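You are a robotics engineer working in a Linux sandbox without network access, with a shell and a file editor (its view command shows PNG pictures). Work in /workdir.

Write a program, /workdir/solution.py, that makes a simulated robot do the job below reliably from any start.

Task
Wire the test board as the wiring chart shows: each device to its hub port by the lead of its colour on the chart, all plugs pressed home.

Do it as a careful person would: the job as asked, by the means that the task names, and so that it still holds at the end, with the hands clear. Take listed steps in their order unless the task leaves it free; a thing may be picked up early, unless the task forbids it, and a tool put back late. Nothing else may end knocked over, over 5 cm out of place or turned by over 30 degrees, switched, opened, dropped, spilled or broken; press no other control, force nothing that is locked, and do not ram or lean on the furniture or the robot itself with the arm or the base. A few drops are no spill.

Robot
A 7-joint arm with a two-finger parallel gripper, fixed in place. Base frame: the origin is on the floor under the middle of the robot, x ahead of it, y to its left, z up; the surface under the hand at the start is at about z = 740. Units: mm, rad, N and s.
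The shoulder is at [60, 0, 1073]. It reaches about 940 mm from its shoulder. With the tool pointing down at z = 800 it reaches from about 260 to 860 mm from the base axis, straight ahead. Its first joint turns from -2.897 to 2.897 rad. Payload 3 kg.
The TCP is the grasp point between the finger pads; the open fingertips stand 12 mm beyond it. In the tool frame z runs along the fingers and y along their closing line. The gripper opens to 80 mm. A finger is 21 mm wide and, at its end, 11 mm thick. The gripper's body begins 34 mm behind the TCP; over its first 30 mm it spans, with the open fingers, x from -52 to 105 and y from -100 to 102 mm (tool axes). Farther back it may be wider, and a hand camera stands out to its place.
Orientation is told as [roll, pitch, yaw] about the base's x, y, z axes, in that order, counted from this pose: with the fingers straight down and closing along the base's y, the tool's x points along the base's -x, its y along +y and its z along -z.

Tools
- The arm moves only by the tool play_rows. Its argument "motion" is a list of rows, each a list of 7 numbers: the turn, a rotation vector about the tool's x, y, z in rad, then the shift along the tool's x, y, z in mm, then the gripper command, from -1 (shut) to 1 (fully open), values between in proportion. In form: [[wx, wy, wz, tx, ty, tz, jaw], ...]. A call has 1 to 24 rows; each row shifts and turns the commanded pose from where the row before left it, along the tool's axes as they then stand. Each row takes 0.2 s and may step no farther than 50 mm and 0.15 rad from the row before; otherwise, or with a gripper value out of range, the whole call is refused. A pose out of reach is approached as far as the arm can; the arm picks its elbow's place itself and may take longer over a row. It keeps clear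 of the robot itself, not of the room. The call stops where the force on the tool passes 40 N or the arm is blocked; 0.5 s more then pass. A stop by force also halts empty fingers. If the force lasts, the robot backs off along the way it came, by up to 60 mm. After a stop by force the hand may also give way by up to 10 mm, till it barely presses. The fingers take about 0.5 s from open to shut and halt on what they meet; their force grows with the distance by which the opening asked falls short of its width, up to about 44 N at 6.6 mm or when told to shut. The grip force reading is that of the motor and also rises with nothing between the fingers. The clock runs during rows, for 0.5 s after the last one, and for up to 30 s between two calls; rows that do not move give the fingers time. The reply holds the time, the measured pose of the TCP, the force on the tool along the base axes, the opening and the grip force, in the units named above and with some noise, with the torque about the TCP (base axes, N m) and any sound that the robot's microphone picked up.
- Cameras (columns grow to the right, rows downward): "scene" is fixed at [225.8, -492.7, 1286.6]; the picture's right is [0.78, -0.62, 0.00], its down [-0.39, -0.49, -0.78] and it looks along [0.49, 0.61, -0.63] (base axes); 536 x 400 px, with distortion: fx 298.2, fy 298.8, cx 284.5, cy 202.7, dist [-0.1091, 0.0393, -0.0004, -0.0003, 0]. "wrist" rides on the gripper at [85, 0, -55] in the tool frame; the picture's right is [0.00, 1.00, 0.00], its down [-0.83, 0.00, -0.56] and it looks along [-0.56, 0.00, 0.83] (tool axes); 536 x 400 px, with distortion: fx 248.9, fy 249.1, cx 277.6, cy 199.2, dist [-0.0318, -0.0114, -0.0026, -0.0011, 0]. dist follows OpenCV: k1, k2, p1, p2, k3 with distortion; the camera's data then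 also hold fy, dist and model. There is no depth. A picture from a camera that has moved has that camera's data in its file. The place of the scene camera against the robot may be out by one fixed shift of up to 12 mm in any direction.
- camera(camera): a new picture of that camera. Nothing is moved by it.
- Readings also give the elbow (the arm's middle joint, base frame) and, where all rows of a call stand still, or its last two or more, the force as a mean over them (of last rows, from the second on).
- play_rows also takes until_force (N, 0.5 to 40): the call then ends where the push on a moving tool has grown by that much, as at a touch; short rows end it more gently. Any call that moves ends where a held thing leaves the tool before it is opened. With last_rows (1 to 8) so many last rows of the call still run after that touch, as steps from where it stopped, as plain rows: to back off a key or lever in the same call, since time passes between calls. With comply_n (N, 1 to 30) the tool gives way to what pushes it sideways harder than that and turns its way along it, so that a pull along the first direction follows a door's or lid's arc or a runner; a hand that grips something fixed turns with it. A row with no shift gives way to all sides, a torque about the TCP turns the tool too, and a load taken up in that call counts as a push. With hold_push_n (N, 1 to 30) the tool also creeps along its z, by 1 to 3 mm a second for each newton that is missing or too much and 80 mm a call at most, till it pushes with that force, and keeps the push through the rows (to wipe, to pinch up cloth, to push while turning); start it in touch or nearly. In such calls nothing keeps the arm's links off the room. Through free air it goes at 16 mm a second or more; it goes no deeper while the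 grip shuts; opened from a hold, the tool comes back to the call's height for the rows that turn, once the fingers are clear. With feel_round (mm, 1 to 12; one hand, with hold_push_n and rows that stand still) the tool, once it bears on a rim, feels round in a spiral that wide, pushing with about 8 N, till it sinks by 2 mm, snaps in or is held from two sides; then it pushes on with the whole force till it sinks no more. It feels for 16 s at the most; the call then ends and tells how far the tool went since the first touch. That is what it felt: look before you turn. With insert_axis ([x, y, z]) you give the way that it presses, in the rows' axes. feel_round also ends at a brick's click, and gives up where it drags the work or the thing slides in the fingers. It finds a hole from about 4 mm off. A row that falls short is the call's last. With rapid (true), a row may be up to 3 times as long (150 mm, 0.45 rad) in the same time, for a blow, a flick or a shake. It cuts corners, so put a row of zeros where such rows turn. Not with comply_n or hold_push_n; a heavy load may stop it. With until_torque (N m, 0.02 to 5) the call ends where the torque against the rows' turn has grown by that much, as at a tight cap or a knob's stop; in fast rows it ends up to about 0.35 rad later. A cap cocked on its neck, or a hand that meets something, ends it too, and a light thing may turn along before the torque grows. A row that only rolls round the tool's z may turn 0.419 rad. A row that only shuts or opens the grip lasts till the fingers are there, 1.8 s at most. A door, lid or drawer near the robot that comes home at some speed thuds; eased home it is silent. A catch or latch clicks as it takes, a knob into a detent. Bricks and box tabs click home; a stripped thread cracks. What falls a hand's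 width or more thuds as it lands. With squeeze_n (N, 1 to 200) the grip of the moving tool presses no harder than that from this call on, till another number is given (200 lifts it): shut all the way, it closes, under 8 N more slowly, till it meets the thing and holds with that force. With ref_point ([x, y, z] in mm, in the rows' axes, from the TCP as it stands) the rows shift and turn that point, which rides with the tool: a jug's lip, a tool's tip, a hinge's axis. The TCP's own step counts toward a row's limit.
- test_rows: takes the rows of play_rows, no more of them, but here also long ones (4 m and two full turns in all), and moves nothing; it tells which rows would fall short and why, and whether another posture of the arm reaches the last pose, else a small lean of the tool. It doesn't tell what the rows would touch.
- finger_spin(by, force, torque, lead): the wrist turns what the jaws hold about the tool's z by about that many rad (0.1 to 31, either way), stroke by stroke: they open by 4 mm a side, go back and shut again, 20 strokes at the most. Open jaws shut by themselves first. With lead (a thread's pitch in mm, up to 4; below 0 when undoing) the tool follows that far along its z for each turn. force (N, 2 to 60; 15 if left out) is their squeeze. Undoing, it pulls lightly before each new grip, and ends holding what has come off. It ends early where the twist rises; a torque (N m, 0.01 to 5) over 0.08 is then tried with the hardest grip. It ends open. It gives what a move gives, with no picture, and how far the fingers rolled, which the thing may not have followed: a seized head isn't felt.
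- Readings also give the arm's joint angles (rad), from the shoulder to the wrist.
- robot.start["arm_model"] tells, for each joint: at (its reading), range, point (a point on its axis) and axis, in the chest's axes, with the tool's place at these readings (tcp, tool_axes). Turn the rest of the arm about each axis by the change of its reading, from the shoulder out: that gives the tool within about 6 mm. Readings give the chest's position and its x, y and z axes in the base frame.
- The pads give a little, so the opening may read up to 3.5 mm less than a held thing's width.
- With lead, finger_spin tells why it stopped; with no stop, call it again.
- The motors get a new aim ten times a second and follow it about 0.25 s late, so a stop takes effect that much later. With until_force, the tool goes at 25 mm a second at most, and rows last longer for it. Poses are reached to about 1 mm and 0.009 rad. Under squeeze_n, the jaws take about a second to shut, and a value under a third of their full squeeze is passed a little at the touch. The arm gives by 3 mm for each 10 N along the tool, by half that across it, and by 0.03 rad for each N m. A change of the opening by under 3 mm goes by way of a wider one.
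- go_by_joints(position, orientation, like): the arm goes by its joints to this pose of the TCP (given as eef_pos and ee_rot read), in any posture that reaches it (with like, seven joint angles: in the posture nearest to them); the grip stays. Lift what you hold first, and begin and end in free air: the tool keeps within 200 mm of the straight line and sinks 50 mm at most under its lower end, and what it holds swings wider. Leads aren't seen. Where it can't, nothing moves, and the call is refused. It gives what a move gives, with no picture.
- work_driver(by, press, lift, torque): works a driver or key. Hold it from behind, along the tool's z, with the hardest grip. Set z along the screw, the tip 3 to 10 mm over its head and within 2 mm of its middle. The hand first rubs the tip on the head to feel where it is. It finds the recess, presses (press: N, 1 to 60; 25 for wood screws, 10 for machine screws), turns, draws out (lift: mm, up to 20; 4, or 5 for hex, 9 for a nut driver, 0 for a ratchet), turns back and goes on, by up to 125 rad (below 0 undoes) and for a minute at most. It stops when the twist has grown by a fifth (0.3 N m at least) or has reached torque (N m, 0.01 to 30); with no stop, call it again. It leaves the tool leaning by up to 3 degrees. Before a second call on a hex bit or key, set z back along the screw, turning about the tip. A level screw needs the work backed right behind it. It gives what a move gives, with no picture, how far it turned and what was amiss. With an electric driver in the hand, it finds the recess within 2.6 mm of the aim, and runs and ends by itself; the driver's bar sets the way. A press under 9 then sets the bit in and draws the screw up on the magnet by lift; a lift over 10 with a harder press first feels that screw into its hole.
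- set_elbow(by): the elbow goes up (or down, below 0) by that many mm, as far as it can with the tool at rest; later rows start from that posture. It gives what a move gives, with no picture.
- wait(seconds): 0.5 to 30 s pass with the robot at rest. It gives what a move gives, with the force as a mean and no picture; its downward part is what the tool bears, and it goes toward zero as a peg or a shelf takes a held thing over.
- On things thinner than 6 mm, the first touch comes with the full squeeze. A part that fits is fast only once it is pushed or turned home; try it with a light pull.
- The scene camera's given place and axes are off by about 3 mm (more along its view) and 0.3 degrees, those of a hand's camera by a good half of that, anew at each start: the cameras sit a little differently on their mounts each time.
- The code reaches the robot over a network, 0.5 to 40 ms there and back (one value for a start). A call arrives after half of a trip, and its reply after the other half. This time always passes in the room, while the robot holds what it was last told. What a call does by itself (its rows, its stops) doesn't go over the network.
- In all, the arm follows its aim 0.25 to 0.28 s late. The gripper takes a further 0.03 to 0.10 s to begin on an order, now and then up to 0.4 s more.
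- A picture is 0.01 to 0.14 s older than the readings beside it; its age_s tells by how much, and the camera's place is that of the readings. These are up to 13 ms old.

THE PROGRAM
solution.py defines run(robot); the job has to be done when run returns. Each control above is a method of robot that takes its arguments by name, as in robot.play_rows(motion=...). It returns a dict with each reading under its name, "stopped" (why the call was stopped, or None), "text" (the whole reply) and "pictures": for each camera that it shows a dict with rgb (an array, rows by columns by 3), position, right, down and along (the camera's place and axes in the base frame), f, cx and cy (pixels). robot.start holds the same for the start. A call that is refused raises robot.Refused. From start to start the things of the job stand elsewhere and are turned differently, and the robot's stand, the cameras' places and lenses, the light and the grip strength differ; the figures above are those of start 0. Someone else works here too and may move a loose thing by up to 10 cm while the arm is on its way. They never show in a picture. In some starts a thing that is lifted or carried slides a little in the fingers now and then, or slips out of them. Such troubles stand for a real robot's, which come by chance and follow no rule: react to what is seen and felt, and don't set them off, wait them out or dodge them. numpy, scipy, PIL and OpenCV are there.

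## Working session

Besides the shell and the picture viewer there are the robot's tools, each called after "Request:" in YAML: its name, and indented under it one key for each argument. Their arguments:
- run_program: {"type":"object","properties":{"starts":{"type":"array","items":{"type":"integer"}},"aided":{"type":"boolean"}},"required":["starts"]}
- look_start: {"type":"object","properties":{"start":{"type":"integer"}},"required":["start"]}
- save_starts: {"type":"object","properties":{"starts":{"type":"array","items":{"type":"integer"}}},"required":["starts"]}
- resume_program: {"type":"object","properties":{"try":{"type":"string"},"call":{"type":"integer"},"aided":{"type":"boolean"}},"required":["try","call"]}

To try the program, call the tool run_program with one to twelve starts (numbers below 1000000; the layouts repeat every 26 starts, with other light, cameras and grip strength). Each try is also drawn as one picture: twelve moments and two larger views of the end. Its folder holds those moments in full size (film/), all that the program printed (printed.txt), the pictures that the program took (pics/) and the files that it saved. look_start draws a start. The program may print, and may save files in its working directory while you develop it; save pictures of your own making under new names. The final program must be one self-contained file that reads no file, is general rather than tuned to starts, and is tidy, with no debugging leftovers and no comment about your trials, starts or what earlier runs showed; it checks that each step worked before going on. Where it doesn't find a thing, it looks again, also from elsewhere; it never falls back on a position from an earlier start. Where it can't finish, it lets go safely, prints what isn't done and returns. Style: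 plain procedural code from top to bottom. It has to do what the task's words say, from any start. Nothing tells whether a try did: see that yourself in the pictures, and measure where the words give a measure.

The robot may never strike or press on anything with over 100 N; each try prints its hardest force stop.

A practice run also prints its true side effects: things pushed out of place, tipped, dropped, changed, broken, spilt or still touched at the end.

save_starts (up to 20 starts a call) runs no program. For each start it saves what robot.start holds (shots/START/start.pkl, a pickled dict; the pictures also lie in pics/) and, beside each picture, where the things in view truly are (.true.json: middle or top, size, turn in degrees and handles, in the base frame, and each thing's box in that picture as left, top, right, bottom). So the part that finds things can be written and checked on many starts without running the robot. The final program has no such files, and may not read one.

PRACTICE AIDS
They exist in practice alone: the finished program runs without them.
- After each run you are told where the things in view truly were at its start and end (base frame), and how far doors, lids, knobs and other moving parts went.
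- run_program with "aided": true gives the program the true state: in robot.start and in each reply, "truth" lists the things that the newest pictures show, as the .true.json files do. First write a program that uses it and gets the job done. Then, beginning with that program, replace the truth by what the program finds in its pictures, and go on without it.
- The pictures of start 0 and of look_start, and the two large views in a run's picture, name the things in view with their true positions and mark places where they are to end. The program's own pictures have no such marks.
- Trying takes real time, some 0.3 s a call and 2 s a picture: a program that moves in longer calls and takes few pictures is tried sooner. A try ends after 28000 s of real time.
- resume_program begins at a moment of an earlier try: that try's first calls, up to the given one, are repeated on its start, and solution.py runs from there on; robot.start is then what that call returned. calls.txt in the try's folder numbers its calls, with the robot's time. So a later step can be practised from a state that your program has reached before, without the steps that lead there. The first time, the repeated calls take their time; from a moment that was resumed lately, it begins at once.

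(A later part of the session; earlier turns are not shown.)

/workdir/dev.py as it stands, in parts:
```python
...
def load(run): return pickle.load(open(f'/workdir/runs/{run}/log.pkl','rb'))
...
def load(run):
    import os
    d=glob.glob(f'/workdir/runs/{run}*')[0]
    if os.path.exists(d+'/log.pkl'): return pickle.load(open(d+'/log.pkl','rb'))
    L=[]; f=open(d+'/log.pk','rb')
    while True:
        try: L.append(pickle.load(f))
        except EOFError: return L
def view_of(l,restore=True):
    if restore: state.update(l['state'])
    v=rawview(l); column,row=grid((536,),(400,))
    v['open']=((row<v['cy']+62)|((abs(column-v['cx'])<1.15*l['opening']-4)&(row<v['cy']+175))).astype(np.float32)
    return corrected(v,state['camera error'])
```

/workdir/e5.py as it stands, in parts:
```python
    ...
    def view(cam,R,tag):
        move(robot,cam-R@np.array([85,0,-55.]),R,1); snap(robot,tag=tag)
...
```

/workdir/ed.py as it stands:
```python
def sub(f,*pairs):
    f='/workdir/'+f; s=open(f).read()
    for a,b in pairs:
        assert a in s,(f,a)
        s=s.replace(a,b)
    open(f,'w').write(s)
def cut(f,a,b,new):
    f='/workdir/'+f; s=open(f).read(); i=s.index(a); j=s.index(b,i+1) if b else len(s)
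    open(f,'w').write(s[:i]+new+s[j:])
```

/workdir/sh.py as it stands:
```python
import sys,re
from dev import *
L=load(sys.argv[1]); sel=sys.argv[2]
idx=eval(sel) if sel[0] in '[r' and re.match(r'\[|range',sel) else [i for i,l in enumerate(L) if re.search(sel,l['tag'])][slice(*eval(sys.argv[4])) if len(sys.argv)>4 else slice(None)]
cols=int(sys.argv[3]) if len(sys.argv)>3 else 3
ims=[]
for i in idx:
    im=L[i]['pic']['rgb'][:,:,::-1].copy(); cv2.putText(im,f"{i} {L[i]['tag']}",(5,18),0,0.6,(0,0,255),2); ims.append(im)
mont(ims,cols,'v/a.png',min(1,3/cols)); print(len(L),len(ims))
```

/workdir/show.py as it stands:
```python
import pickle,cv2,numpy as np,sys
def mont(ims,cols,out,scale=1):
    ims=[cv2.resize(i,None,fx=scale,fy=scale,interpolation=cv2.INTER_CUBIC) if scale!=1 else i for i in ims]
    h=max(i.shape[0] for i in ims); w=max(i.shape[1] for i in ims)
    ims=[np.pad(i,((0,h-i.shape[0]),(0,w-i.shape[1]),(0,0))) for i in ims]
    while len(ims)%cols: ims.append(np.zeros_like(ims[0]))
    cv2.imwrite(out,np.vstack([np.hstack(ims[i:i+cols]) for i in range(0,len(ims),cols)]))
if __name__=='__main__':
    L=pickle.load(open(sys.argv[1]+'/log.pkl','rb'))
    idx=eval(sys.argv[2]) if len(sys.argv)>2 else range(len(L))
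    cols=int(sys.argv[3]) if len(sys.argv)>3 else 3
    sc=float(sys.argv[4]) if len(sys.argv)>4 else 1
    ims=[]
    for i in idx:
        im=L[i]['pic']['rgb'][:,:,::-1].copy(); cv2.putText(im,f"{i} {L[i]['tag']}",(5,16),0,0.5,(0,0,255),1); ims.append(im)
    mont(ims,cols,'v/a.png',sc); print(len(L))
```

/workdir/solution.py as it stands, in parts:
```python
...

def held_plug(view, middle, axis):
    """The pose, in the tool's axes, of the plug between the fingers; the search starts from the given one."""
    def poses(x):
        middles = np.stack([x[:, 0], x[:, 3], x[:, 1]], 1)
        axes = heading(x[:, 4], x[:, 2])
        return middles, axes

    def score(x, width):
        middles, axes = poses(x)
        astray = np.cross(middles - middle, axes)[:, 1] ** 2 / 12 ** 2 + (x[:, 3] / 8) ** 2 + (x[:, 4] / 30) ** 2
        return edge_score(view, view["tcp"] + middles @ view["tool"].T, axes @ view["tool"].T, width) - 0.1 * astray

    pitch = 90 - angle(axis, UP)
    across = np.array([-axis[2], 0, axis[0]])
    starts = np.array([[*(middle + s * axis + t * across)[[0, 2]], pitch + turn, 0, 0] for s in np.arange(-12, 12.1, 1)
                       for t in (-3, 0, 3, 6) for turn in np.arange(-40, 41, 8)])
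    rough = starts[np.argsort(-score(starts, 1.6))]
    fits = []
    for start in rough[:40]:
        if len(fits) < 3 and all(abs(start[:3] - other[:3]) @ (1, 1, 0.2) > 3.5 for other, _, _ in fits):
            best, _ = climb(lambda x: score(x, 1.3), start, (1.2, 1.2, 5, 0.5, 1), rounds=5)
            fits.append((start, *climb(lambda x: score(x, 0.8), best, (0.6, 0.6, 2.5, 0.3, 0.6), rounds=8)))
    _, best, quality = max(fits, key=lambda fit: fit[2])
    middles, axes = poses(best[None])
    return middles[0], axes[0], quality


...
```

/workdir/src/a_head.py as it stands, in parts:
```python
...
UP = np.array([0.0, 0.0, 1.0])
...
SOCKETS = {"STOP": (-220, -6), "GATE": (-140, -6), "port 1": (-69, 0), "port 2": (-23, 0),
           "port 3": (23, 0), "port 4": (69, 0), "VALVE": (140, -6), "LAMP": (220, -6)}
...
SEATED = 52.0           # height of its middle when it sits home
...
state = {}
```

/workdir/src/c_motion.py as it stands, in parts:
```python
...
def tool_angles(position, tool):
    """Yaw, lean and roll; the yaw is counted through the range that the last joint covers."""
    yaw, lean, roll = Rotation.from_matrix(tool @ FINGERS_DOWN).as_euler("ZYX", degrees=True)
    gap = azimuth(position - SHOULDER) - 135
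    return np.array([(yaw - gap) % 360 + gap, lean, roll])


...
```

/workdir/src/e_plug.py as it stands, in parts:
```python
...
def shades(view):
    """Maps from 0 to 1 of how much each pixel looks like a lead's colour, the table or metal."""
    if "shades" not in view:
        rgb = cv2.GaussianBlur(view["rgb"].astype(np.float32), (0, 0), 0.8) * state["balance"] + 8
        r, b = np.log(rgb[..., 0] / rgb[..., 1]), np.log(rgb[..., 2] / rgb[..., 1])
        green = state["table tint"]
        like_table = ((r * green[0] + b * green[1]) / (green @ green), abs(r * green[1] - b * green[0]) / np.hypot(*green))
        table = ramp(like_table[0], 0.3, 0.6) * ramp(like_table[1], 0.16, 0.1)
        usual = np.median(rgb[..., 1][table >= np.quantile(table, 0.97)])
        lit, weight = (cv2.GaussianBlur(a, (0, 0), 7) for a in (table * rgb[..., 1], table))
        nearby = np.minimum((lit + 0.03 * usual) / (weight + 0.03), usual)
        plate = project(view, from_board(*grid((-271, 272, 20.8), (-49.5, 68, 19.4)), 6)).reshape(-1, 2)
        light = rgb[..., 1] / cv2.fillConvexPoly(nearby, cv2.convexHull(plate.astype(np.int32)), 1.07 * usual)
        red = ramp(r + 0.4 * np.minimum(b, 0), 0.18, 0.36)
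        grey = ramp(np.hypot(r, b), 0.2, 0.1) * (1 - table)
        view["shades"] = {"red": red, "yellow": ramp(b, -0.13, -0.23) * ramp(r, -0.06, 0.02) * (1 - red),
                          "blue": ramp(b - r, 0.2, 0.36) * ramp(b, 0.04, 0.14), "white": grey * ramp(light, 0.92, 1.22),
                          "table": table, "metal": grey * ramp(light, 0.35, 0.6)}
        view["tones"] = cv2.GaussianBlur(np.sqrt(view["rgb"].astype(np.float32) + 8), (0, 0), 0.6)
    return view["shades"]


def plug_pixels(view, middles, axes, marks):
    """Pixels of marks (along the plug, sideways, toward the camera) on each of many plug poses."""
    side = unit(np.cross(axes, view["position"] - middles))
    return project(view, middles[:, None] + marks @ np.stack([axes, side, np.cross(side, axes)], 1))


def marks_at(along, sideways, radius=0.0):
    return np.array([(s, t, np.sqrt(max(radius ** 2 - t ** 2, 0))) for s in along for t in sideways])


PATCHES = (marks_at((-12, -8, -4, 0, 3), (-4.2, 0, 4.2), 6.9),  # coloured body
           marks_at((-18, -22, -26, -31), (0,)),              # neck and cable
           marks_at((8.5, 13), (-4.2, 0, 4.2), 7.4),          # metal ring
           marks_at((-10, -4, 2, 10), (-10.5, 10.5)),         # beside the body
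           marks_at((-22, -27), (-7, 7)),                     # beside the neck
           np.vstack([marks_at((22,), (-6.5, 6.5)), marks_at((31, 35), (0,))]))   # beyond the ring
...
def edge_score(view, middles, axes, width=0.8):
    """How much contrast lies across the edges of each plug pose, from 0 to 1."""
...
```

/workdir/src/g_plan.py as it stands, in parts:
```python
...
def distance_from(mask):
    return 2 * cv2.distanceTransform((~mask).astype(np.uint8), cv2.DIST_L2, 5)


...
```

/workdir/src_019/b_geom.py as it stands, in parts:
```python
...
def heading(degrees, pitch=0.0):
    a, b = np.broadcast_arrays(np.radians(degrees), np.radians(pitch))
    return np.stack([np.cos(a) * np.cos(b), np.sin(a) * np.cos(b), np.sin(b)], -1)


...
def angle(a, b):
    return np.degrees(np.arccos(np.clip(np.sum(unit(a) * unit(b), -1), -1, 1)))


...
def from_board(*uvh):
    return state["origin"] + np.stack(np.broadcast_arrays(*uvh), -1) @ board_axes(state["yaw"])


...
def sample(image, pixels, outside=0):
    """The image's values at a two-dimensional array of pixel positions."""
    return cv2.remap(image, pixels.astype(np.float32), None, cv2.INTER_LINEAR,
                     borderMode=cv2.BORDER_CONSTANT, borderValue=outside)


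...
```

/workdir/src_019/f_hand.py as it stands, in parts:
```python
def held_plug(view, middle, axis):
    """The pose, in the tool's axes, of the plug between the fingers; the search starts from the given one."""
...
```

```bash
cd /workdir && cat > lg.sh <<'E'
sed 's/np.True_/T/g;s/np.False_/F/g;s/np.float64//g' runs/$1/log.txt | sed "s/'stopped in row \([0-9]*\): it sank.*/sank \1/; s/the tool went since the first touch/went/; s/the force on the tool changed by as much as was asked; the commanded pose now lies on the row's line, as far along as the tool got/TOUCH/; s/; the commanded pose is now the measured one//"
E
cat > brief.sh <<'E'
for d in runs/$1; do echo "== $d"; sh lg.sh ${d#runs/} | grep -vE "^  (plug|close|gripped|held|pressed True|SEATED|inspect|lay|drag)|^SURVEY|heard: snap', sank|out of reach|row [34]: TOUCH" | awk '/^   off/{n++; if(n>3) next} {print}' | sed 's/ 32 6.70//; s/,7.4\]/]/; s/\.\([],]\)/\1/g; s/\(\.[0-9]\)\([],]\)/\2/g; s/play_rows //; s/TAKE //; s/ -> / /' | cut -c1-110 | head -${2:-70}; done
E
for s in 17 6 7; do sh brief.sh 022_start$s 50; done
```

```text
== runs/022_start17
35 blue [243,-71] aside 58 0 65 [-1,-28,0]
58 yellow [150,-63] aside 66 0 36 [11,0,0]
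77 yellow [-247,-61] aside 68 0 36 [-7,0,0]
98 yellow [-249,-73] aside 85 0 65 [-7,-28,0]
121 yellow [156,-66] aside 101 0 65 [9,-28,-0]
144 yellow [160,-67] aside 148 21 2.00 [-81,-11,7]
175 yellow [130,-183] port 3 1 [69,48,0]
217 yellow [-232,-117] aside 41 [100,0,0]
245 yellow [-165,-219] GATE 4 [-60,48,0]
286 white [-285,-147] aside 40 [81,0,0]
317 white [-260,-204] port 1 4 [-48,48,0]
360 white [109,-230] VALVE 1 [16,48,0]
403 blue [238,-115] aside 41 [64,0,0]
434 red [-127,-111] aside 60 0 65 [-4,-28,0]
457 blue [254,-200] LAMP 5 21 6.70 [53,48,0]
   off 469 [-0,-5,-10] 0.02 [0.677, 0.836, -0.155, 1.714, -0.677, 1.152, -0.658]
497 blue [-81,-111] aside 65 21 6.70 [136,32,0]
525 blue [24,-183] port 4 3 [-27,48,-0]
568 red [276,-166] port 2 2 [82,48,0]
610 red [-122,-150] aside 42 [140,0,0]
638 red [-114,-231] STOP 3 [-27,48,0]
AGAIN 687 port 1 15.20
   off 690 [0,0,-10] 0.02 [1.227, 0.709, -0.41, 2.101, -0.33, -0.375, 0.576]
DOUBT port 1 [0, 0.15, 0.53, 0.32]
== runs/022_start6
35 red [282,-82] aside 44 [-92,0,0]
62 yellow [-251,-68] aside 60 0 65 [-1,-28,-0]
85 yellow [154,-67] aside 67 0 36 [-10,0,0]
106 yellow [150,-84] aside 59 0 65 [-10,-28,0]
129 red [234,-244] port 2 2 [83,48,-0]
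   # 155 ['went: [-2, 0, -5]', sank 24
  pressed False [-0,0,-7]
  rocked False [-0,2,-8]
   off 157 [-0,-0,-14] 0.01 [1.199, 1.021, -0.225, 1.614, 0.361, -0.243, -0.044]
   # 164 ['went: [-2, -1, -4]', sank 24
  pressed False [-0,-1,-8]
  rocked False [0,0,-8]
   off 166 [-0,-0,-14] 0.01 [1.187, 1.021, -0.209, 1.627, 0.349, -0.272, -0.038]
DOUBT port 2 [1, 0, 1, 0.38]
AGAIN 197 port 2 13.10
   off 200 [-0,-0,-11] 0.02 [1.21, 0.813, -0.206, 1.869, 0.323, -0.248, -0.007]
228 red [-127,-127] aside 45 [134,0,0]
259 red [-162,-204] STOP 7 21 6.70 [-20,48,0]
300 blue [210,-150] LAMP 3 [95,44,0]
   # 309 ['stopped in row 1: the force on the tool passed its limit at 40 N (the readings are from after the s
339 blue [-85,-128] aside 60 [119,32,0]
366 blue [18,-184] port 4 2 [-13,48,0]
403 white [296,-210] VALVE 2 [88,48,0]
444 white [-95,-205] port 1 4 [-35,48,-0]
483 yellow [126,-141] aside 46 [53,-26,0]
508 yellow [140,-181] port 3 1 [68,48,0]
548 yellow [-233,-140] aside 44 [134,0,0]
578 yellow [-123,-205] GATE 3 [1,44,0]
DOUBT GATE [1, 0, 1, 0.29]
== runs/022_start7
35 yellow [-250,-57] aside 68 0 36 [-1,0,0]
56 yellow [155,-82] aside 59 0 65 [-1,-28,0]
78 yellow [-252,-81] aside 62 0 65 [6,-14,0]
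101 red [339,-126] port 2 3 [95,44,0]
142 red [-32,-231] STOP 4 [-26,48,0]
180 yellow [140,-136] aside 71 32 3.50 [71,-11,7]
211 yellow [116,-237] port 3 0 [58,48,0]
251 yellow [-243,-128] aside 45 21 6.70 [131,0,0]
281 yellow [-178,-203] GATE 4 [-22,48,-0]
322 white [272,-162] VALVE 2 [98,48,0]
361 white [-99,-204] port 1 4 [-36,48,-0]
401 blue [165,-157] LAMP 1 [82,48,0]
439 blue [-82,-139] aside 50 [117,32,0]
460 blue [-83,-134] aside 79 [124,0,0]
481 blue [-81,-130] aside 111 [-54,-26,0]
503 blue [-82,-126] aside 105 [127,32,0]
532 blue [72,-206] port 4 2 [3,48,0]
```

```bash
cd /workdir && sed -i 's/1.07 \* usual)/1.07 * float(usual))/' src/e_plug.py && python3 - <<'E'
from ed import *
sub('dev.py',("    d=glob.glob(f'/workdir/runs/{run}*')[0]","    d=sorted(glob.glob(f'/workdir/runs/{run}*'))[0]"))
E
(python3 t_white.py new > v/white.txt 2>&1 &) ; sh lg.sh 022_start7 | awk '/^TAKE 439/,/^TAKE 532/' | grep -v '^  plug\|^SURV' | cut -c1-150; grep -c . runs/022_start7/tests.txt; awk -F'[# ]' '$2>=439 && $2<=532' runs/022_start7/tests.txt | cut -c1-200 | head; echo; sh lg.sh 022_start6 | awk '/^TAKE 129/,/^TAKE 228/' | grep -v '^  plug\|^SURV' | cut -c1-170;  sh lg.sh 022_start6 | awk '/^TAKE 300/,/^TAKE 339/' | grep -v '^  plug\|^SURV' | cut -c1-250
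```

```text
TAKE 439 blue [-82.9,-139.2,7.4] -> aside 50 32 6.70 [117.5,32.,0.]
  close 0.97 [-0.4,0.3,0.] 0.29 err[-0.3, -0.5, 0.6] tilt90
  gripped 12.50 [0.2,0.,-0.2]
TAKE 460 blue [-83.7,-134.7,7.4] -> aside 79 32 6.70 [124.9,0.,0.]
  close 0.97 [-0.3,0.3,0.] 0.65 err[0.3, 0.2, 0.6] tilt90
  gripped 12.40 [-0.1,0.6,0.4]
TAKE 481 blue [-81.3,-130.,7.4] -> aside 111 32 6.70 [-54.2,-26.,0.]
  close 0.92 [-0.4,0.,0.] 0.06 err[-0.8, -0.4, 0.6] tilt90
  gripped 12.70 [-0.1,0.4,0.]
TAKE 503 blue [-82.1,-126.,7.4] -> aside 105 32 6.70 [127.2,32.,0.]
  close 0.98 [-0.2,0.3,0.] 0.53 err[-0.3, 0.3, 0.6] tilt90
  gripped 12.30 [0.2,0.4,0.1]
  lay [76.,-204.,7.4] -126.03 32.09
TAKE 532 blue [72.,-206.4,7.4] -> port 4 2 32 6.70 [3.6,48.,0.]
28
#439 every row is in reach
#460 every row is in reach
#481 every row is in reach
#503 every row is in reach
#516 every row is in reach
#532 every row is in reach

TAKE 129 red [234.9,-244.7,7.4] -> port 2 2 32 6.70 [83.9,48.,-0.]
  close 0.97 [-0.1,-0.3,0.] 2.23 err[-0.3, -0.2, 0.2] tilt90
  gripped 13.30 [0.,-0.2,0.5]
  held [-3.9,0.6,9.8] 46.04 0.41 true[-4.1, -0.0, 10.4] tilt90 lean48
  held [-3.9,0.5,9.8] 45.68 0.51 true[-4.4, 0.3, 10.0] tilt1 lean-43
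   # 155 play_rows ['went: [-2.8, 0.8, -5.5]', sank 24
  pressed False [-0.3,0.2,-7.2]
  rocked False [-0.1,2.1,-8.5]
   off 157 [-0.3,-0.1,-14.5] 0.01 [1.199, 1.021, -0.225, 1.614, 0.361, -0.243, -0.044]
  held [-4.9,0.4,8.7] 45.95 0.49 true[-4.5, 0.1, 8.2] tilt3 lean-44
   # 164 play_rows ['went: [-2.1, -1.5, -4.6]', sank 24
  pressed False [-0.1,-1.4,-8.2]
  rocked False [0.3,0.2,-8.9]
   off 166 [-0.2,-0.1,-14.6] 0.01 [1.187, 1.021, -0.209, 1.627, 0.349, -0.272, -0.038]
  held [-4.7,0.4,7.7] 44.57 0.48 true[-5.9, 0.2, 8.2] tilt2 lean-44
   # 175 play_rows ['went: [-0.3, -0.5, -6.1]', 'heard: snap', sank 16
  pressed True [-0.1,-1.1,-9.8]
DOUBT port 2 [1.0, 0.7, 1.0, 0.38]
  inspect port 2 [1.6, 0.58, 1.0, 0.38] [1.2, 0.66, 1.0, 0.38] [1.0, 0.64, 1.0, 0.37]
AGAIN 197 port 2 13.10
   off 200 [-0.,-0.4,-11.4] 0.02 [1.21, 0.813, -0.206, 1.869, 0.323, -0.248, -0.007]
  SEATED port 2 [0.7, 0.69, 1.0, 0.31]
  inspect port 2 [0.7, 0.61, 1.0, 0.41] [0.5, 0.62, 1.0, 0.4] [0.3, 0.62, 1.0, 0.39]
TAKE 228 red [-127.5,-127.2,7.4] -> aside 45 32 6.70 [134.7,0.,0.]
TAKE 300 blue [210.2,-150.6,7.4] -> LAMP 3 32 6.70 [95.,44.,0.]
  close 0.98 [-0.,-0.2,0.] 1.66 err[-0.2, 0.0, 0.2] tilt90
   # 309 play_rows ['stopped in row 1: the force on the tool passed its limit at 40 N (the readings are from after the stop)'] [0.5, -0.4, 0.9] [0.859, 0.798, -0.113, 1.805, -1.091, 0.778, -0.805]
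  gripped 12.90 [-0.2,0.1,0.9]
  held [-4.6,0.4,11.4] 45.99 0.43 true[-3.3, -0.2, 11.1] tilt90 lean44
  held [-2.8,0.3,10.] 42.12 0.45 true[-3.8, 0.2, 10.7] tilt1 lean-45
   # 322 play_rows ['went: [0.0, -0.3, -6.6]', 'heard: snap', sank 18
  pressed True [-0.2,-0.,-9.6]
  SEATED LAMP [0.5, 0.68, 1.0, 0.37]
TAKE 339 blue [-85.8,-128.9,7.4] -> aside 60 32 6.70 [119.2,32.,0.]
```

```bash
cd /workdir && sed -n '300,312p' runs/022_start6/calls.txt | tr '\n' ';'; python3 - <<'E'
from dev import *
ims=[]
for run,pat in (('022_start6',r'#(300|305|31[0-9]|15[0-9])$'),('022_start4',r'check_grip #(17[0-9]|18[0-9]|19[0-9]|23[0-9]|24[0-9]|25[0-9])$')):
    for i,l in enumerate(load(run)):
        if re.search(pat,l['tag']):
            im=l['pic']['rgb'][:,:,::-1].copy(); cv2.putText(im,f"{run[4:]} {i} {l['tag']}",(5,18),0,0.6,(0,0,255),2); ims.append(im)
print(len(ims)); mont(ims,4,'v/a.png',0.85)
E
sh lg.sh 022_start4 | awk '/^TAKE 159/,/^TAKE 337/' | grep -v '^  plug\|^SURV' | cut -c1-150 | head -50
```

```text
300 465.8 s test_rows;301 467.2 s play_rows;302 471.5 s play_rows;303 472.6 s wait;304 472.6 s camera;305 475.2 s play_rows;306 476.0 s play_rows;307 477.3 s play_rows;308 478.1 s play_rows;309 479.1 s play_rows;310 480.5 s play_rows;311 481.4 s play_rows;312 482.8 s play_rows;11
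TAKE 159 yellow [-111.8,-201.4,7.4] -> GATE 3 32 6.70 [-13.5,48.,0.]
  close 1.01 [-0.2,0.3,0.] 0.54 err[-0.9, 1.0, -0.6] tilt90
  gripped 13.30 [0.8,-0.8,0.]
  held [-3.7,1.1,10.6] 45.95 0.45 true[-3.3, -0.2, 10.0] tilt90 lean48
  held [0.4,0.5,7.4] 40.68 0.46 true[-3.6, -0.2, 9.6] tilt1 lean-43
   # 182 play_rows ['went: [-2.8, 5.9, -1.3]'] [-3.3, -1.0, 6.8] 
  pressed False [-5.8,2.4,-3.9]
  rocked False [-5.7,2.4,-4.4]
   off 184 [2.3,-0.2,-9.3] 0.01 [1.829, 1.047, -0.761, 1.929, -0.11, -0.354, 0.96]
  held [1.5,0.4,6.] 42.34 0.50 true[-5.0, -0.0, 10.1] tilt16 lean-49
   # 193 play_rows ['went: [0.3, -5.6, -4.2]'] [3.3, -0.5, 6.6] 
  pressed False [4.7,-2.8,-8.3]
  rocked False [3.3,-5.1,-15.9]
   off 195 [0.1,1.1,-9.] 0.01 [1.815, 1.049, -0.723, 1.951, -0.03, -0.38, 0.871]
  held [-0.8,0.1,7.5] 34.65 0.41 true[-11.3, 0.0, 10.1] tilt47 lean-48
  lay [-68.,-236.,7.4] -151.09 34.65
   # 204 play_rows ["stopped in row 3: TOUCH"] [-0.1, -0.2, -0.5] [1.393, 0.557, -0.387, 2.229, 1.073, 0.932, 0.417]
TAKE 216 yellow [-59.3,-227.1,7.4] -> GATE 3 32 6.70 [-23.9,48.,-0.]
  close 1.03 [-0.1,0.2,0.] 0.94 err[-0.9, 0.7, -2.6] tilt79
   # 223 play_rows ["stopped in row 4: TOUCH"] [-1.2, -0.5, 1.8] [1.309, 0.805, -0.374, 1.824, 0.67, 1.429, 0.141]
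  gripped 13.20 [-2.1,6.6,1.8]
   off 228 [1.7,-9.3,-8.4] 0.02 [1.314, 0.784, -0.375, 1.843, 0.656, 1.428, 0.162]
  held [-2.2,1.1,11.6] 48.23 0.43 true[-2.4, 0.8, 10.7] tilt79 lean48
  held [1.8,0.5,8.7] 43.70 0.43 true[-1.6, -0.1, 10.8] tilt11 lean-42
   # 240 play_rows ['went: [2.6, -4.6, -6.2]'] [0.2, 1.7, 5.7] 
  pressed False [4.6,-0.6,-9.4]
  rocked False [4.2,-4.4,-17.8]
   off 242 [2.7,0.1,-10.7] 0.02 [1.639, 0.948, -0.468, 1.934, 0.295, -0.363, 0.384]
  held [-3.1,0.7,8.4] 45.08 0.44 true[-9.7, 0.4, 10.3] tilt53 lean-47
   # 249 play_rows ['went: [-10.2, -0.6, -1.1]'] [-2.8, -3.2, 8.1] 
  pressed False [-7.3,-6.9,-14.4]
  rocked False [-8.,-4.9,-14.3]
   off 251 [-0.8,0.4,-11.1] 0.01 [1.6, 0.92, -0.408, 1.936, 0.271, -0.36, 0.316]
  held [3.9,0.3,13.] 42.32 0.49 true[-13.0, -0.1, 10.8] tilt60 lean-45
   # 260 play_rows ['went: [-1.0, -1.8, -10.6]', sank 18
  pressed False [-0.6,-0.6,-22.2]
   # 261 play_rows ['stopped in row 19: the force on the tool passed its limit at 40 N (the readings are from after the stop)'] [0.0, 0.5, 0.5] [1.71,
  rocked False [-2.2,2.2,-21.3]
TAKE 337 yellow [-150.5,-13.7,43.4] -> GATE 3 32 6.70 [157.3,42.2,0.]
```

View /workdir/v/a.png

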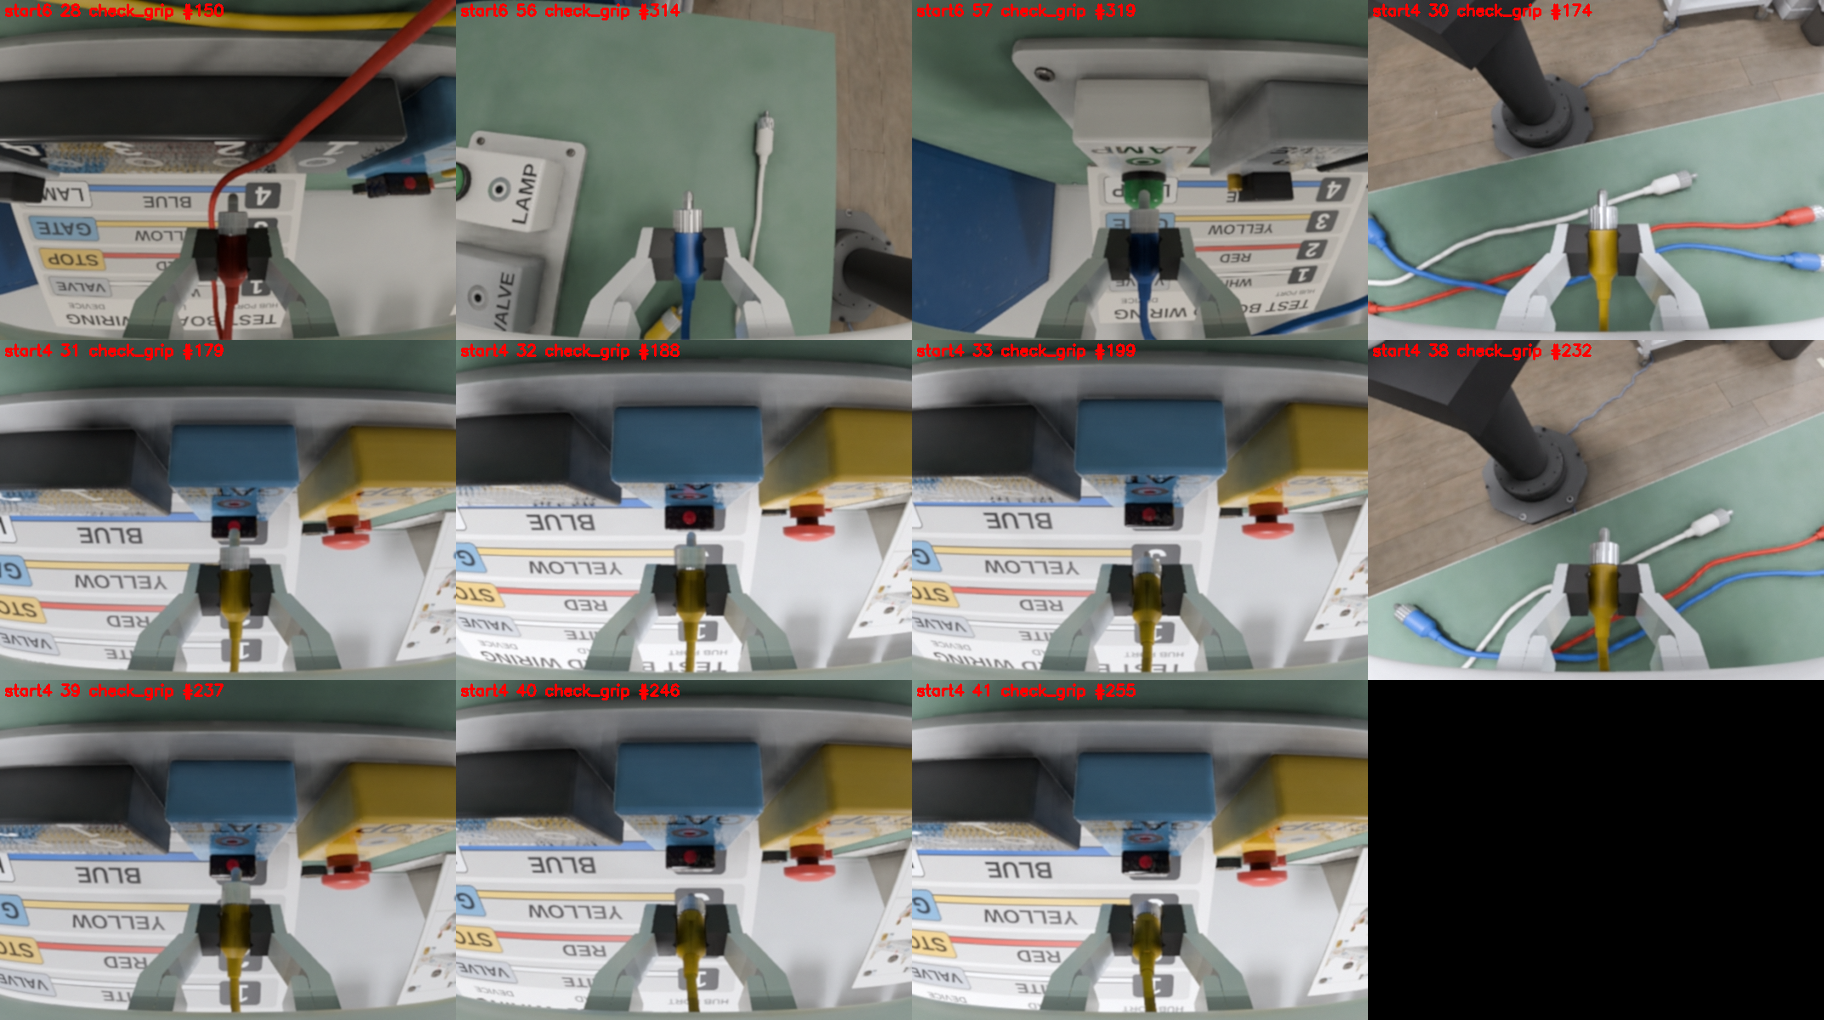

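```bash
cd /workdir && cat v/white.txt | tail -12; cat > t_held.py <<'E'
import sys
from dev import *
def held_cases(pats):
    out=[]
    for d in sorted(x for p in pats for x in glob.glob('runs/'+p)):
        L=load(d[5:]); prev=None
        for i,l in enumerate(L):
            if not l['tag'].startswith('check_grip'): prev=None; continue
            c=[p for p in l['truth'] or [] if p['name'].endswith(' plug') and np.linalg.norm(l['p']-p['centre'])<25]
            if not c: continue
            state.update(l['state']); p=c[0]; m=l['R'].T@(p['centre']-l['p']); lean=tool_angles(l['p'],l['R'])[1]
            ax=np.array(p['foot_top_z']) if 0 else None
            cands=[heading(p['yaw']+k,s*(90-p['tilt'])) for k in (0,90,180,270) for s in (1,-1)]
            A=np.array([l['R'].T@a for a in cands]); A=A[(abs(A[:,1])<0.2)&(A[:,2]>0)&(A[:,0]>-.3)]
            out.append(dict(run=d[5:],i=i,l=l,colour=p['name'].split()[0],m=m,tilt=p['tilt'],yaw=p['yaw'],lean=lean,nth=0 if prev is None else prev['nth']+1,prev=prev,pitches=np.unique(np.degrees(np.arctan2(A[:,2],A[:,0])).round())))
            prev=out[-1]
    return out
if __name__=='__main__':
    C=held_cases(['022*','019*','014*','013*'])
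    print(len(C))
    for c in C:
        if c['nth']==1:
            p=c['prev']; d=c['m']-p['m']; a=heading(0,47)
            al,ac=d@a,d@np.array([-a[2],0,a[0]])
            if abs(al)>1.2 or abs(ac)>1.2 or c['tilt']>3 or p['tilt']<87: print(c['run'],c['i'],'first',p['m'].round(1),p['tilt'],round(p['lean']),'second',c['m'].round(1),c['tilt'],round(c['lean']),'along %.1f across %.1f'%(al,ac))
    print(sum(c['nth']==1 for c in C))
E
python3 t_held.py
```

```text
/workdir/src/e_plug.py:21: RuntimeWarning: invalid value encountered in cast
  light = rgb[..., 1] / cv2.fillConvexPoly(nearby, cv2.convexHull(plate.astype(np.int32)), 1.07 * float(usual))
217
014_start0 109 first [-4.   0.2 10.9] 90 48 second [-3.8 -0.1 10.8] 11 -40 along 0.1 across -0.2
019_start0 48 first [-3.2 -0.  11.3] 91 44 second [-2.7  0.7 10.7] 9 -45 along -0.1 across -0.8
019_start0 99 first [-3.7 -0.2 10.8] 90 48 second [-2.2  0.6 11.3] 5 -42 along 1.4 across -0.7
019_start0 135 first [-3.2 -0.5 10.2] 90 48 second [-4.1 -0.  12.2] 0 -43 along 0.8 across 2.0
019_start2 18 first [-3.6 -0.3 10.8] 90 48 second [-3.7  0.2 11.4] 6 -36 along 0.4 across 0.4
019_start6 67 first [-2.3  0.4 10.3] 90 44 second [-2.   0.  11.1] 6 -41 along 0.9 across 0.3
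019_start6 74 first [-3.8  0.3 12.3] 99 48 second [-4.6 -0.3 12.7] 6 -45 along -0.2 across 0.8
022_start17 36 first [-3.9  0.1  9.5] 89 48 second [-4.9  0.   9.5] 5 -37 along -0.7 across 0.8
022_start2 25 first [-3.5 -0.2 10.3] 80 35 second [-4.6  0.1 10.4] 6 -40 along -0.7 across 0.8
022_start4 39 first [-2.4  0.8 10.7] 79 48 second [-1.6 -0.1 10.8] 11 -42 along 0.6 across -0.5
022_start4 70 first [-2.6 -0.6 12.2] 93 44 second [-1.9  0.5 13.3] 3 -46 along 1.3 across 0.3
022_start6 93 first [-3.7 -0.1  9.5] 92 48 second [-3.3  0.2  8.9] 4 -41 along -0.1 across -0.6
022_start7 53 first [-4.1 -0.3  9.3] 94 48 second [-4.9 -0.1  9. ] 5 -42 along -0.8 across 0.4
104
```

```bash
cd /workdir && cat > t_held2.py <<'E'
import os
from t_held import *
def cases():
    if os.path.exists('v/held.pk'): return pickle.load(open('v/held.pk','rb'))
    C=held_cases(['022*','019*','014*','013*','01[5678]*']); out=[]
    for c in C:
        if c['nth']==0: c['pitch']=c['lean']+90-c['tilt']
        else:
            opts=np.array([90+c['lean']+c['tilt'],90+c['lean']-c['tilt']])
            c['pitch']=opts[np.argmin(abs(opts-c['prev']['pitch']))] if c['tilt']<13 else opts.max()
        out.append({k:v for k,v in c.items() if k!='prev'})
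    pickle.dump(out,open('v/held.pk','wb')); return out
def report(R):
    for name,sel in (('first',lambda c:c['nth']==0),('second',lambda c:c['nth']==1),('later',lambda c:c['nth']>1)):
        E=np.array([e for c,e in R if sel(c)])
        print(name,len(E),'mean',E.mean(0).round(1),'sd',E.std(0).round(1),'max',abs(E).max(0).round(1))
def errors(c,m,ax):
    a=heading(0,c['pitch']); ac=np.array([-a[2],0,a[0]]); d=m-c['m']
    return np.array([d@a,d@ac,(d+26*(ax-a))@ac,90-angle(ax,UP)-c['pitch']])
if __name__=='__main__':
    R=[]
    for c in cases():
        v=view_of(c['l']); m,ax,q=held_plug(v,np.array([-3.7,0,10.3]),heading(0,47))
        e=errors(c,m,ax); R.append((c,e))
        if abs(e[2])>4.5 or abs(e[0])>1.8: print(c['run'],c['i'],c['colour'],c['nth'],'pitch',round(c['pitch']),e.round(1),round(q,2))
    report(R)
    print('prior alone'); report([(c,errors(c,np.array([-3.7,0,10.3]),heading(0,47))) for c,_ in R])
E
cat v/white.txt | tail -12; python3 t_held2.py 2>&1 | grep -v Warn | tail -50
```

```text
/workdir/src/e_plug.py:21: RuntimeWarning: invalid value encountered in cast
  light = rgb[..., 1] / cv2.fillConvexPoly(nearby, cv2.convexHull(plate.astype(np.int32)), 1.07 * float(usual))
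Traceback (most recent call last):
  File "/workdir/t_held2.py", line 22, in <module>
    for c in cases():
             ~~~~~^^
  File "/workdir/t_held2.py", line 5, in cases
    C=held_cases(['022*','019*','014*','013*','01[5678]*']); out=[]
  File "/workdir/t_held.py", line 6, in held_cases
    L=load(d[5:]); prev=None
  File "/workdir/dev.py", line 32, in load
    L=[]; f=open(d+'/log.pk','rb')
            ~~~~^^^^^^^^^^^^^^^^^^
FileNotFoundError: [Errno 2] No such file or directory: '/workdir/runs/015_start7/log.pk'
```

```bash
cd /workdir && pkill -f t_white.py; python3 - <<'E'
from ed import *
sub('src/e_plug.py',('''6)).reshape(-1, 2)
''','''6)).clip(-300, 900).reshape(-1, 2)
'''))
sub('src/g_plan.py',('return 2 * cv2.distanceTransform((~mask).astype(np.uint8), cv2.DIST_L2, 5)','return 2 * np.minimum(cv2.distanceTransform((~mask).astype(np.uint8), cv2.DIST_L2, 5), 500)'))
sub('t_held2.py',(",'01[5678]*'",""))
E
(timeout 500 python3 t_white.py new > v/white.txt 2>&1 &) ; python3 t_held2.py 2>&1 | grep -v Warn | tail -50; sleep 100; tail -15 v/white.txt
```

```text
014_start7 59 white 1 pitch 47 [ 3.  -0.  -1.5 -3.4] 0.44
014_start7 93 yellow 1 pitch 47 [  1.    0.3  -5.5 -12.9] 0.43
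019_start2 17 yellow 0 pitch 48 [-1.2  2.3  5.   5.8] 0.38
019_start2 18 yellow 1 pitch 48 [-0.4 -1.8 -4.5 -5.9] 0.47
019_start6 43 red 2 pitch 52 [ -0.2  -0.2  -5.5 -11.7] 0.47
019_start6 66 white 0 pitch 44 [-0.1  3.6  6.   5.2] 0.36
019_start6 73 white 0 pitch 39 [-0.5 -0.7  6.7 16.5] 0.3
022_start17 35 yellow 0 pitch 49 [-0.6  3.3  5.5  4.8] 0.46
022_start4 31 yellow 1 pitch 48 [ 1.  -4.4 -7.7 -7.1] 0.46
022_start4 32 yellow 2 pitch 57 [  0.4  -6.6 -13.2 -14.6] 0.48
022_start4 33 yellow 3 pitch 89 [ -1.4  -9.5 -30.6 -54.4] 0.41
022_start4 38 yellow 0 pitch 59 [  0.7  -0.3  -5.1 -10.7] 0.43
022_start4 39 yellow 1 pitch 59 [ -0.2  -4.5 -11.2 -14.9] 0.43
022_start4 40 yellow 2 pitch 96 [ -1.7  -5.7 -25.9 -50.9] 0.46
022_start4 41 yellow 3 pitch 105 [ -1.9 -16.6 -39.8 -63.1] 0.48
first 106 mean [-0.3  0.7  0.9  0.5] sd [0.5 1.  1.9 2.8] max [ 1.6  3.6  6.7 16.5]
second 104 mean [-0.  -0.8 -1.5 -1.5] sd [0.6 1.  1.7 2.5] max [ 3.   4.5 11.2 14.9]
later 7 mean [ -0.6  -5.6 -17.  -28.8] sd [ 0.9  5.7 14.1 24.2] max [ 1.9 16.6 39.8 63.1]
prior alone
first 106 mean [ 0.2 -0.   0.1  0.3] sd [0.9 0.9 1.6 3.1] max [ 3.3  3.7 10.2 21.9]
second 104 mean [ 0.2 -0.2  0.1  0.5] sd [0.9 0.9 1.4 2.7] max [ 3.3  3.6  5.2 11.8]
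later 7 mean [  0.6  -3.4 -13.  -23.8] sd [ 1.9  3.6 12.5 23. ] max [ 3.   8.9 31.  58.2]
019_start17 61 FALSE 0.66 [198.   1.  40.]
019_start17 68 FALSE 0.66 [235.  -9.  38.]
022_start17 23 FALSE 0.73 [-265. -147.    7.]
022_start4 110 e3.0 s1.01 [ 219. -201.    7.] 90
survey 51 [1. 2. 3.] [0.87 0.92 0.93 0.97]
red 33 [0.44 0.93 0.97 0.98 1.  ] [0.7 1.1 5.5]
yellow 79 [0.65 0.91 0.92 0.95 1.  ] [0.6 1.  3. ]
blue 41 [0.91 0.92 0.94 0.96 0.98] [0.5 0.9 0.9]
white 45 [0.88 0.89 0.9  0.92 0.96] [0.6 1.3 1.5]
```

```bash
cd /workdir && cat > src/f_hand.py <<'E'


def plug_slide(view, colour, middle, axis, reach):
    """How far along its axis a plug of that colour is seen from that pose, by the end of its body; None if it isn't seen."""
    slides = np.arange(-reach - 1, reach + 1.1, 0.1)
    middles, axes = middle + slides[:, None] * axis, np.tile(axis, (len(slides), 1))
    pixels = plug_pixels(view, middles, axes, marks_at((5.8 if colour == "white" else 4.1,), (-3, -1.5, 0, 1.5, 3), 7.1))
    if np.linalg.norm(view["position"] - middle) > 260 or sample(view["open"], pixels).min() < 0.5:
        return None
    weights = {"red": (1, -0.5, -0.5), "yellow": (0.6, 0.4, -1), "blue": (-1, 0, 1), "white": (0.33, 0.33, 0.33)}[colour]
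    rgb = sample(view["rgb"].astype(np.float32), pixels).mean(1) * state["balance"] + 8
    profile = cv2.GaussianBlur((rgb if colour == "white" else np.log(rgb)) @ np.array(weights)[:, None], (0, 0), 5)[:, 0]
    steps = (profile[:-20] - profile[20:]) / max(np.quantile(profile, 0.9), 0.2)
    best = 10 + np.argmax(steps)
    body = plug_pixels(view, middles[[best]], axes[:1], PATCHES[0])
    grey = sample(view["grey"], body)
    likeness = 1.2 - 10 * grey.std() / grey.mean() if colour == "white" else sample(shades(view)[colour], body).mean()
    edges = edge_score(view, middles[[best]], axes[:1])[0]
    state["dbg"] += [(slides[best], steps.max(), likeness, edges)]
    return slides[best] if steps.max() > 0.15 and likeness > 0.6 and edges > 0.24 else None


def seated_plug(views, socket, colour):
    """How far a plug of that colour stands proud of its seat; None if none is seen."""
    slides = [plug_slide(view, colour, from_board(*SOCKETS[socket], SEATED + 4), -UP, 7) for view in views]
    return min((4 - slide for slide in slides if slide is not None and slide < 5.5), default=None)
E
cat > t_held3.py <<'E'
from t_held2 import *
R={}
for c in cases():
    v=view_of(c['l']); state['dbg']=[]; m0=np.array([-3.7,0,10.3]); a=heading(0,47)
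    s=plug_slide(v,c['colour'],v['tcp']+v['tool']@m0,v['tool']@a,9); d=state['dbg'][0]
    e=d[0]-(c['m']-m0)@a
    R.setdefault((c['colour'],min(c['nth'],2)),[]).append((e,*d[1:]))
    if c['nth']>1 or abs(e)>2.5: print(c['run'],c['i'],c['colour'],c['nth'],round(c['pitch']),np.round(d,2),round(e,1))
for k in sorted(R):
    a=np.array(R[k]); print(k,len(a),'err',np.median(a[:,0]).round(1),a[:,0].std().round(1),'min',a[:,1:].min(0).round(2),'q10',np.quantile(a[:,1:],.1,0).round(2))
E
python3 t_held3.py
```

```text
013_start3 29 white 0 48 [ 9.    0.24 -1.19  0.15] 9.4
013_start3 30 white 1 47 [ 8.8   0.27 -3.02  0.16] 9.4
014_start0 11 white 0 48 [ 9.    0.07 -0.89  0.13] 9.1
014_start0 12 white 1 48 [ 9.    0.17 -3.82  0.19] 9.3
014_start0 18 white 0 48 [ 9.    0.12 -2.57  0.15] 8.4
014_start0 19 white 1 47 [ 9.    0.03 -4.09  0.14] 8.4Traceback (most recent call last):
  File "/workdir/t_held3.py", line 5, in <module>
    s=plug_slide(v,c['colour'],v['tcp']+v['tool']@m0,v['tool']@a,9); d=state['dbg'][0]
                                                                       ~~~~~~~~~~~~^^^
IndexError: list index out of range
```

```bash
cd /workdir && cp src_019/f_hand.py src/f_hand.py && python3 - <<'E'
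from ed import *
cut('src/f_hand.py','def held_plug','def seated_plug','''def held_slide(view, middle, axis):
    """How far the plug between the fingers is seen to have slid along its axis, and how clearly it is seen."""
    slide, across, side = np.array(list(itertools.product(np.arange(-10, 10.1, 0.4), (-2, 0, 2), (-0.4, 0, 0.4, 0.8)))).T
    middles = middle + np.stack([slide, across, side], 1) @ np.array([axis, np.cross(axis, (0, 1, 0)), (0, 1, 0)])
    scores = edge_score(view, view["tcp"] + middles @ view["tool"].T, np.tile(view["tool"] @ axis, (len(slide), 1)), 1.0)
    best = np.argmax(scores - 0.004 * abs(slide))
    return slide[best], scores[best]


''')
E
cat > t_held3.py <<'E'
from t_held2 import *
R={}
for c in cases():
    v=view_of(c['l']); m0=np.array([-3.7,0,10.3]); a=heading(0,47)
    d=held_slide(v,m0,a)
    e=d[0]-(c['m']-m0)@a
    R.setdefault((c['colour'],min(c['nth'],2)),[]).append((e,*d[1:],d[0]))
    if c['nth']>1 or abs(e)>1.8 or abs(d[0])>2.8: print(c['run'],c['i'],c['colour'],c['nth'],round(c['pitch']),np.round(d,2),round(e,1))
for k in sorted(R):
    a=np.array(R[k]); print(k,len(a),'err',np.median(a[:,0]).round(1),a[:,0].std().round(1),'min',a[:,1].min().round(2),'q10',np.quantile(a[:,1],[.1,.5]).round(2))
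E
python3 t_held3.py
```

```text
014_start7 59 white 1 47 [2.  0.4] 3.1
019_start17 35 blue 0 25 [0.4  0.42] -2.5
019_start6 43 red 2 52 [-2.8   0.43] -0.9
022_start4 32 yellow 2 57 [-0.8   0.44] 0.2
022_start4 33 yellow 3 89 [-2.    0.38] 3.3
022_start4 40 yellow 2 96 [-0.8   0.44] 3.3
022_start4 41 yellow 3 105 [6.8  0.46] 12.8
022_start4 70 blue 1 41 [3.2 0.5] -0.2
022_start6 29 red 2 49 [-2.    0.47] 0.1
022_start6 30 red 3 48 [-2.4   0.47] 0.6
('blue', 0) 27 err -0.4 0.7 min 0.37 q10 [0.39 0.43]
('blue', 1) 25 err -0.1 0.4 min 0.41 q10 [0.45 0.51]
('red', 0) 27 err -0.1 0.5 min 0.38 q10 [0.41 0.44]
('red', 1) 27 err -0.1 0.4 min 0.43 q10 [0.46 0.51]
('red', 2) 3 err 0.1 0.6 min 0.43 q10 [0.44 0.47]
('white', 0) 22 err -0.3 0.4 min 0.28 q10 [0.3  0.36]
('white', 1) 22 err -0.1 0.9 min 0.37 q10 [0.39 0.42]
('yellow', 0) 30 err -0.1 0.5 min 0.35 q10 [0.37 0.43]
('yellow', 1) 30 err -0.2 0.5 min 0.41 q10 [0.42 0.46]
('yellow', 2) 4 err 3.3 4.7 min 0.38 q10 [0.4  0.44]
```

```bash
cd /workdir && sh lg.sh 022_start17 | awk '/^TAKE 35 /,/^TAKE 175/' | grep -v '^  plug\|^SURV' | cut -c1-150; python3 sh.py 022_start17 "[8,10,14,16,26,30]" 3
```

```text
TAKE 35 blue [243.4,-71.9,7.4] -> aside 58 0 65 [-1.3,-28.,0.]
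  close 1.05 [0.9,-0.9,0.] 1.34 err[0.2, -0.7, 0.3] tilt90
  drag [-1.2,-0.3,0.7]
TAKE 58 yellow [150.5,-63.3,7.4] -> aside 66 0 36 [11.9,0.,0.]
  close 1.03 [0.2,-0.4,0.] 0.54 err[0.8, -0.6, 0.3] tilt89
  drag [-0.8,0.3,-0.2]
TAKE 77 yellow [-247.6,-61.8,7.4] -> aside 68 0 36 [-7.,0.,0.]
  close 1.07 [-0.7,0.9,0.] 0.95 err[-0.0, -0.2, 0.3] tilt90
  drag [-0.2,0.2,0.4]
TAKE 98 yellow [-249.4,-73.3,7.4] -> aside 85 0 65 [-7.9,-28.,0.]
  close 1.04 [-0.6,0.4,0.] 0.01 err[-0.3, -0.6, 0.3] tilt90
  drag [1.5,1.3,-0.4]
TAKE 121 yellow [156.5,-66.7,7.4] -> aside 101 0 65 [9.2,-28.,-0.]
  close 1.09 [-0.2,-0.4,0.] 1.30 err[0.2, -0.2, 0.3] tilt90
  drag [-1.7,0.,0.7]
TAKE 144 yellow [160.6,-67.8,7.4] -> aside 148 21 2.00 [-81.1,-11.9,7.2]
  close 0.97 [-0.5,-0.4,0.] 0.65 err[-0.9, 0.1, 0.3] tilt90
  gripped 12.50 [0.7,0.9,0.9]
  lay [124.,-180.,7.4] -7.04 -12.00
TAKE 175 yellow [130.4,-183.9,7.4] -> port 3 1 32 6.70 [69.4,48.,0.]
120 6
```

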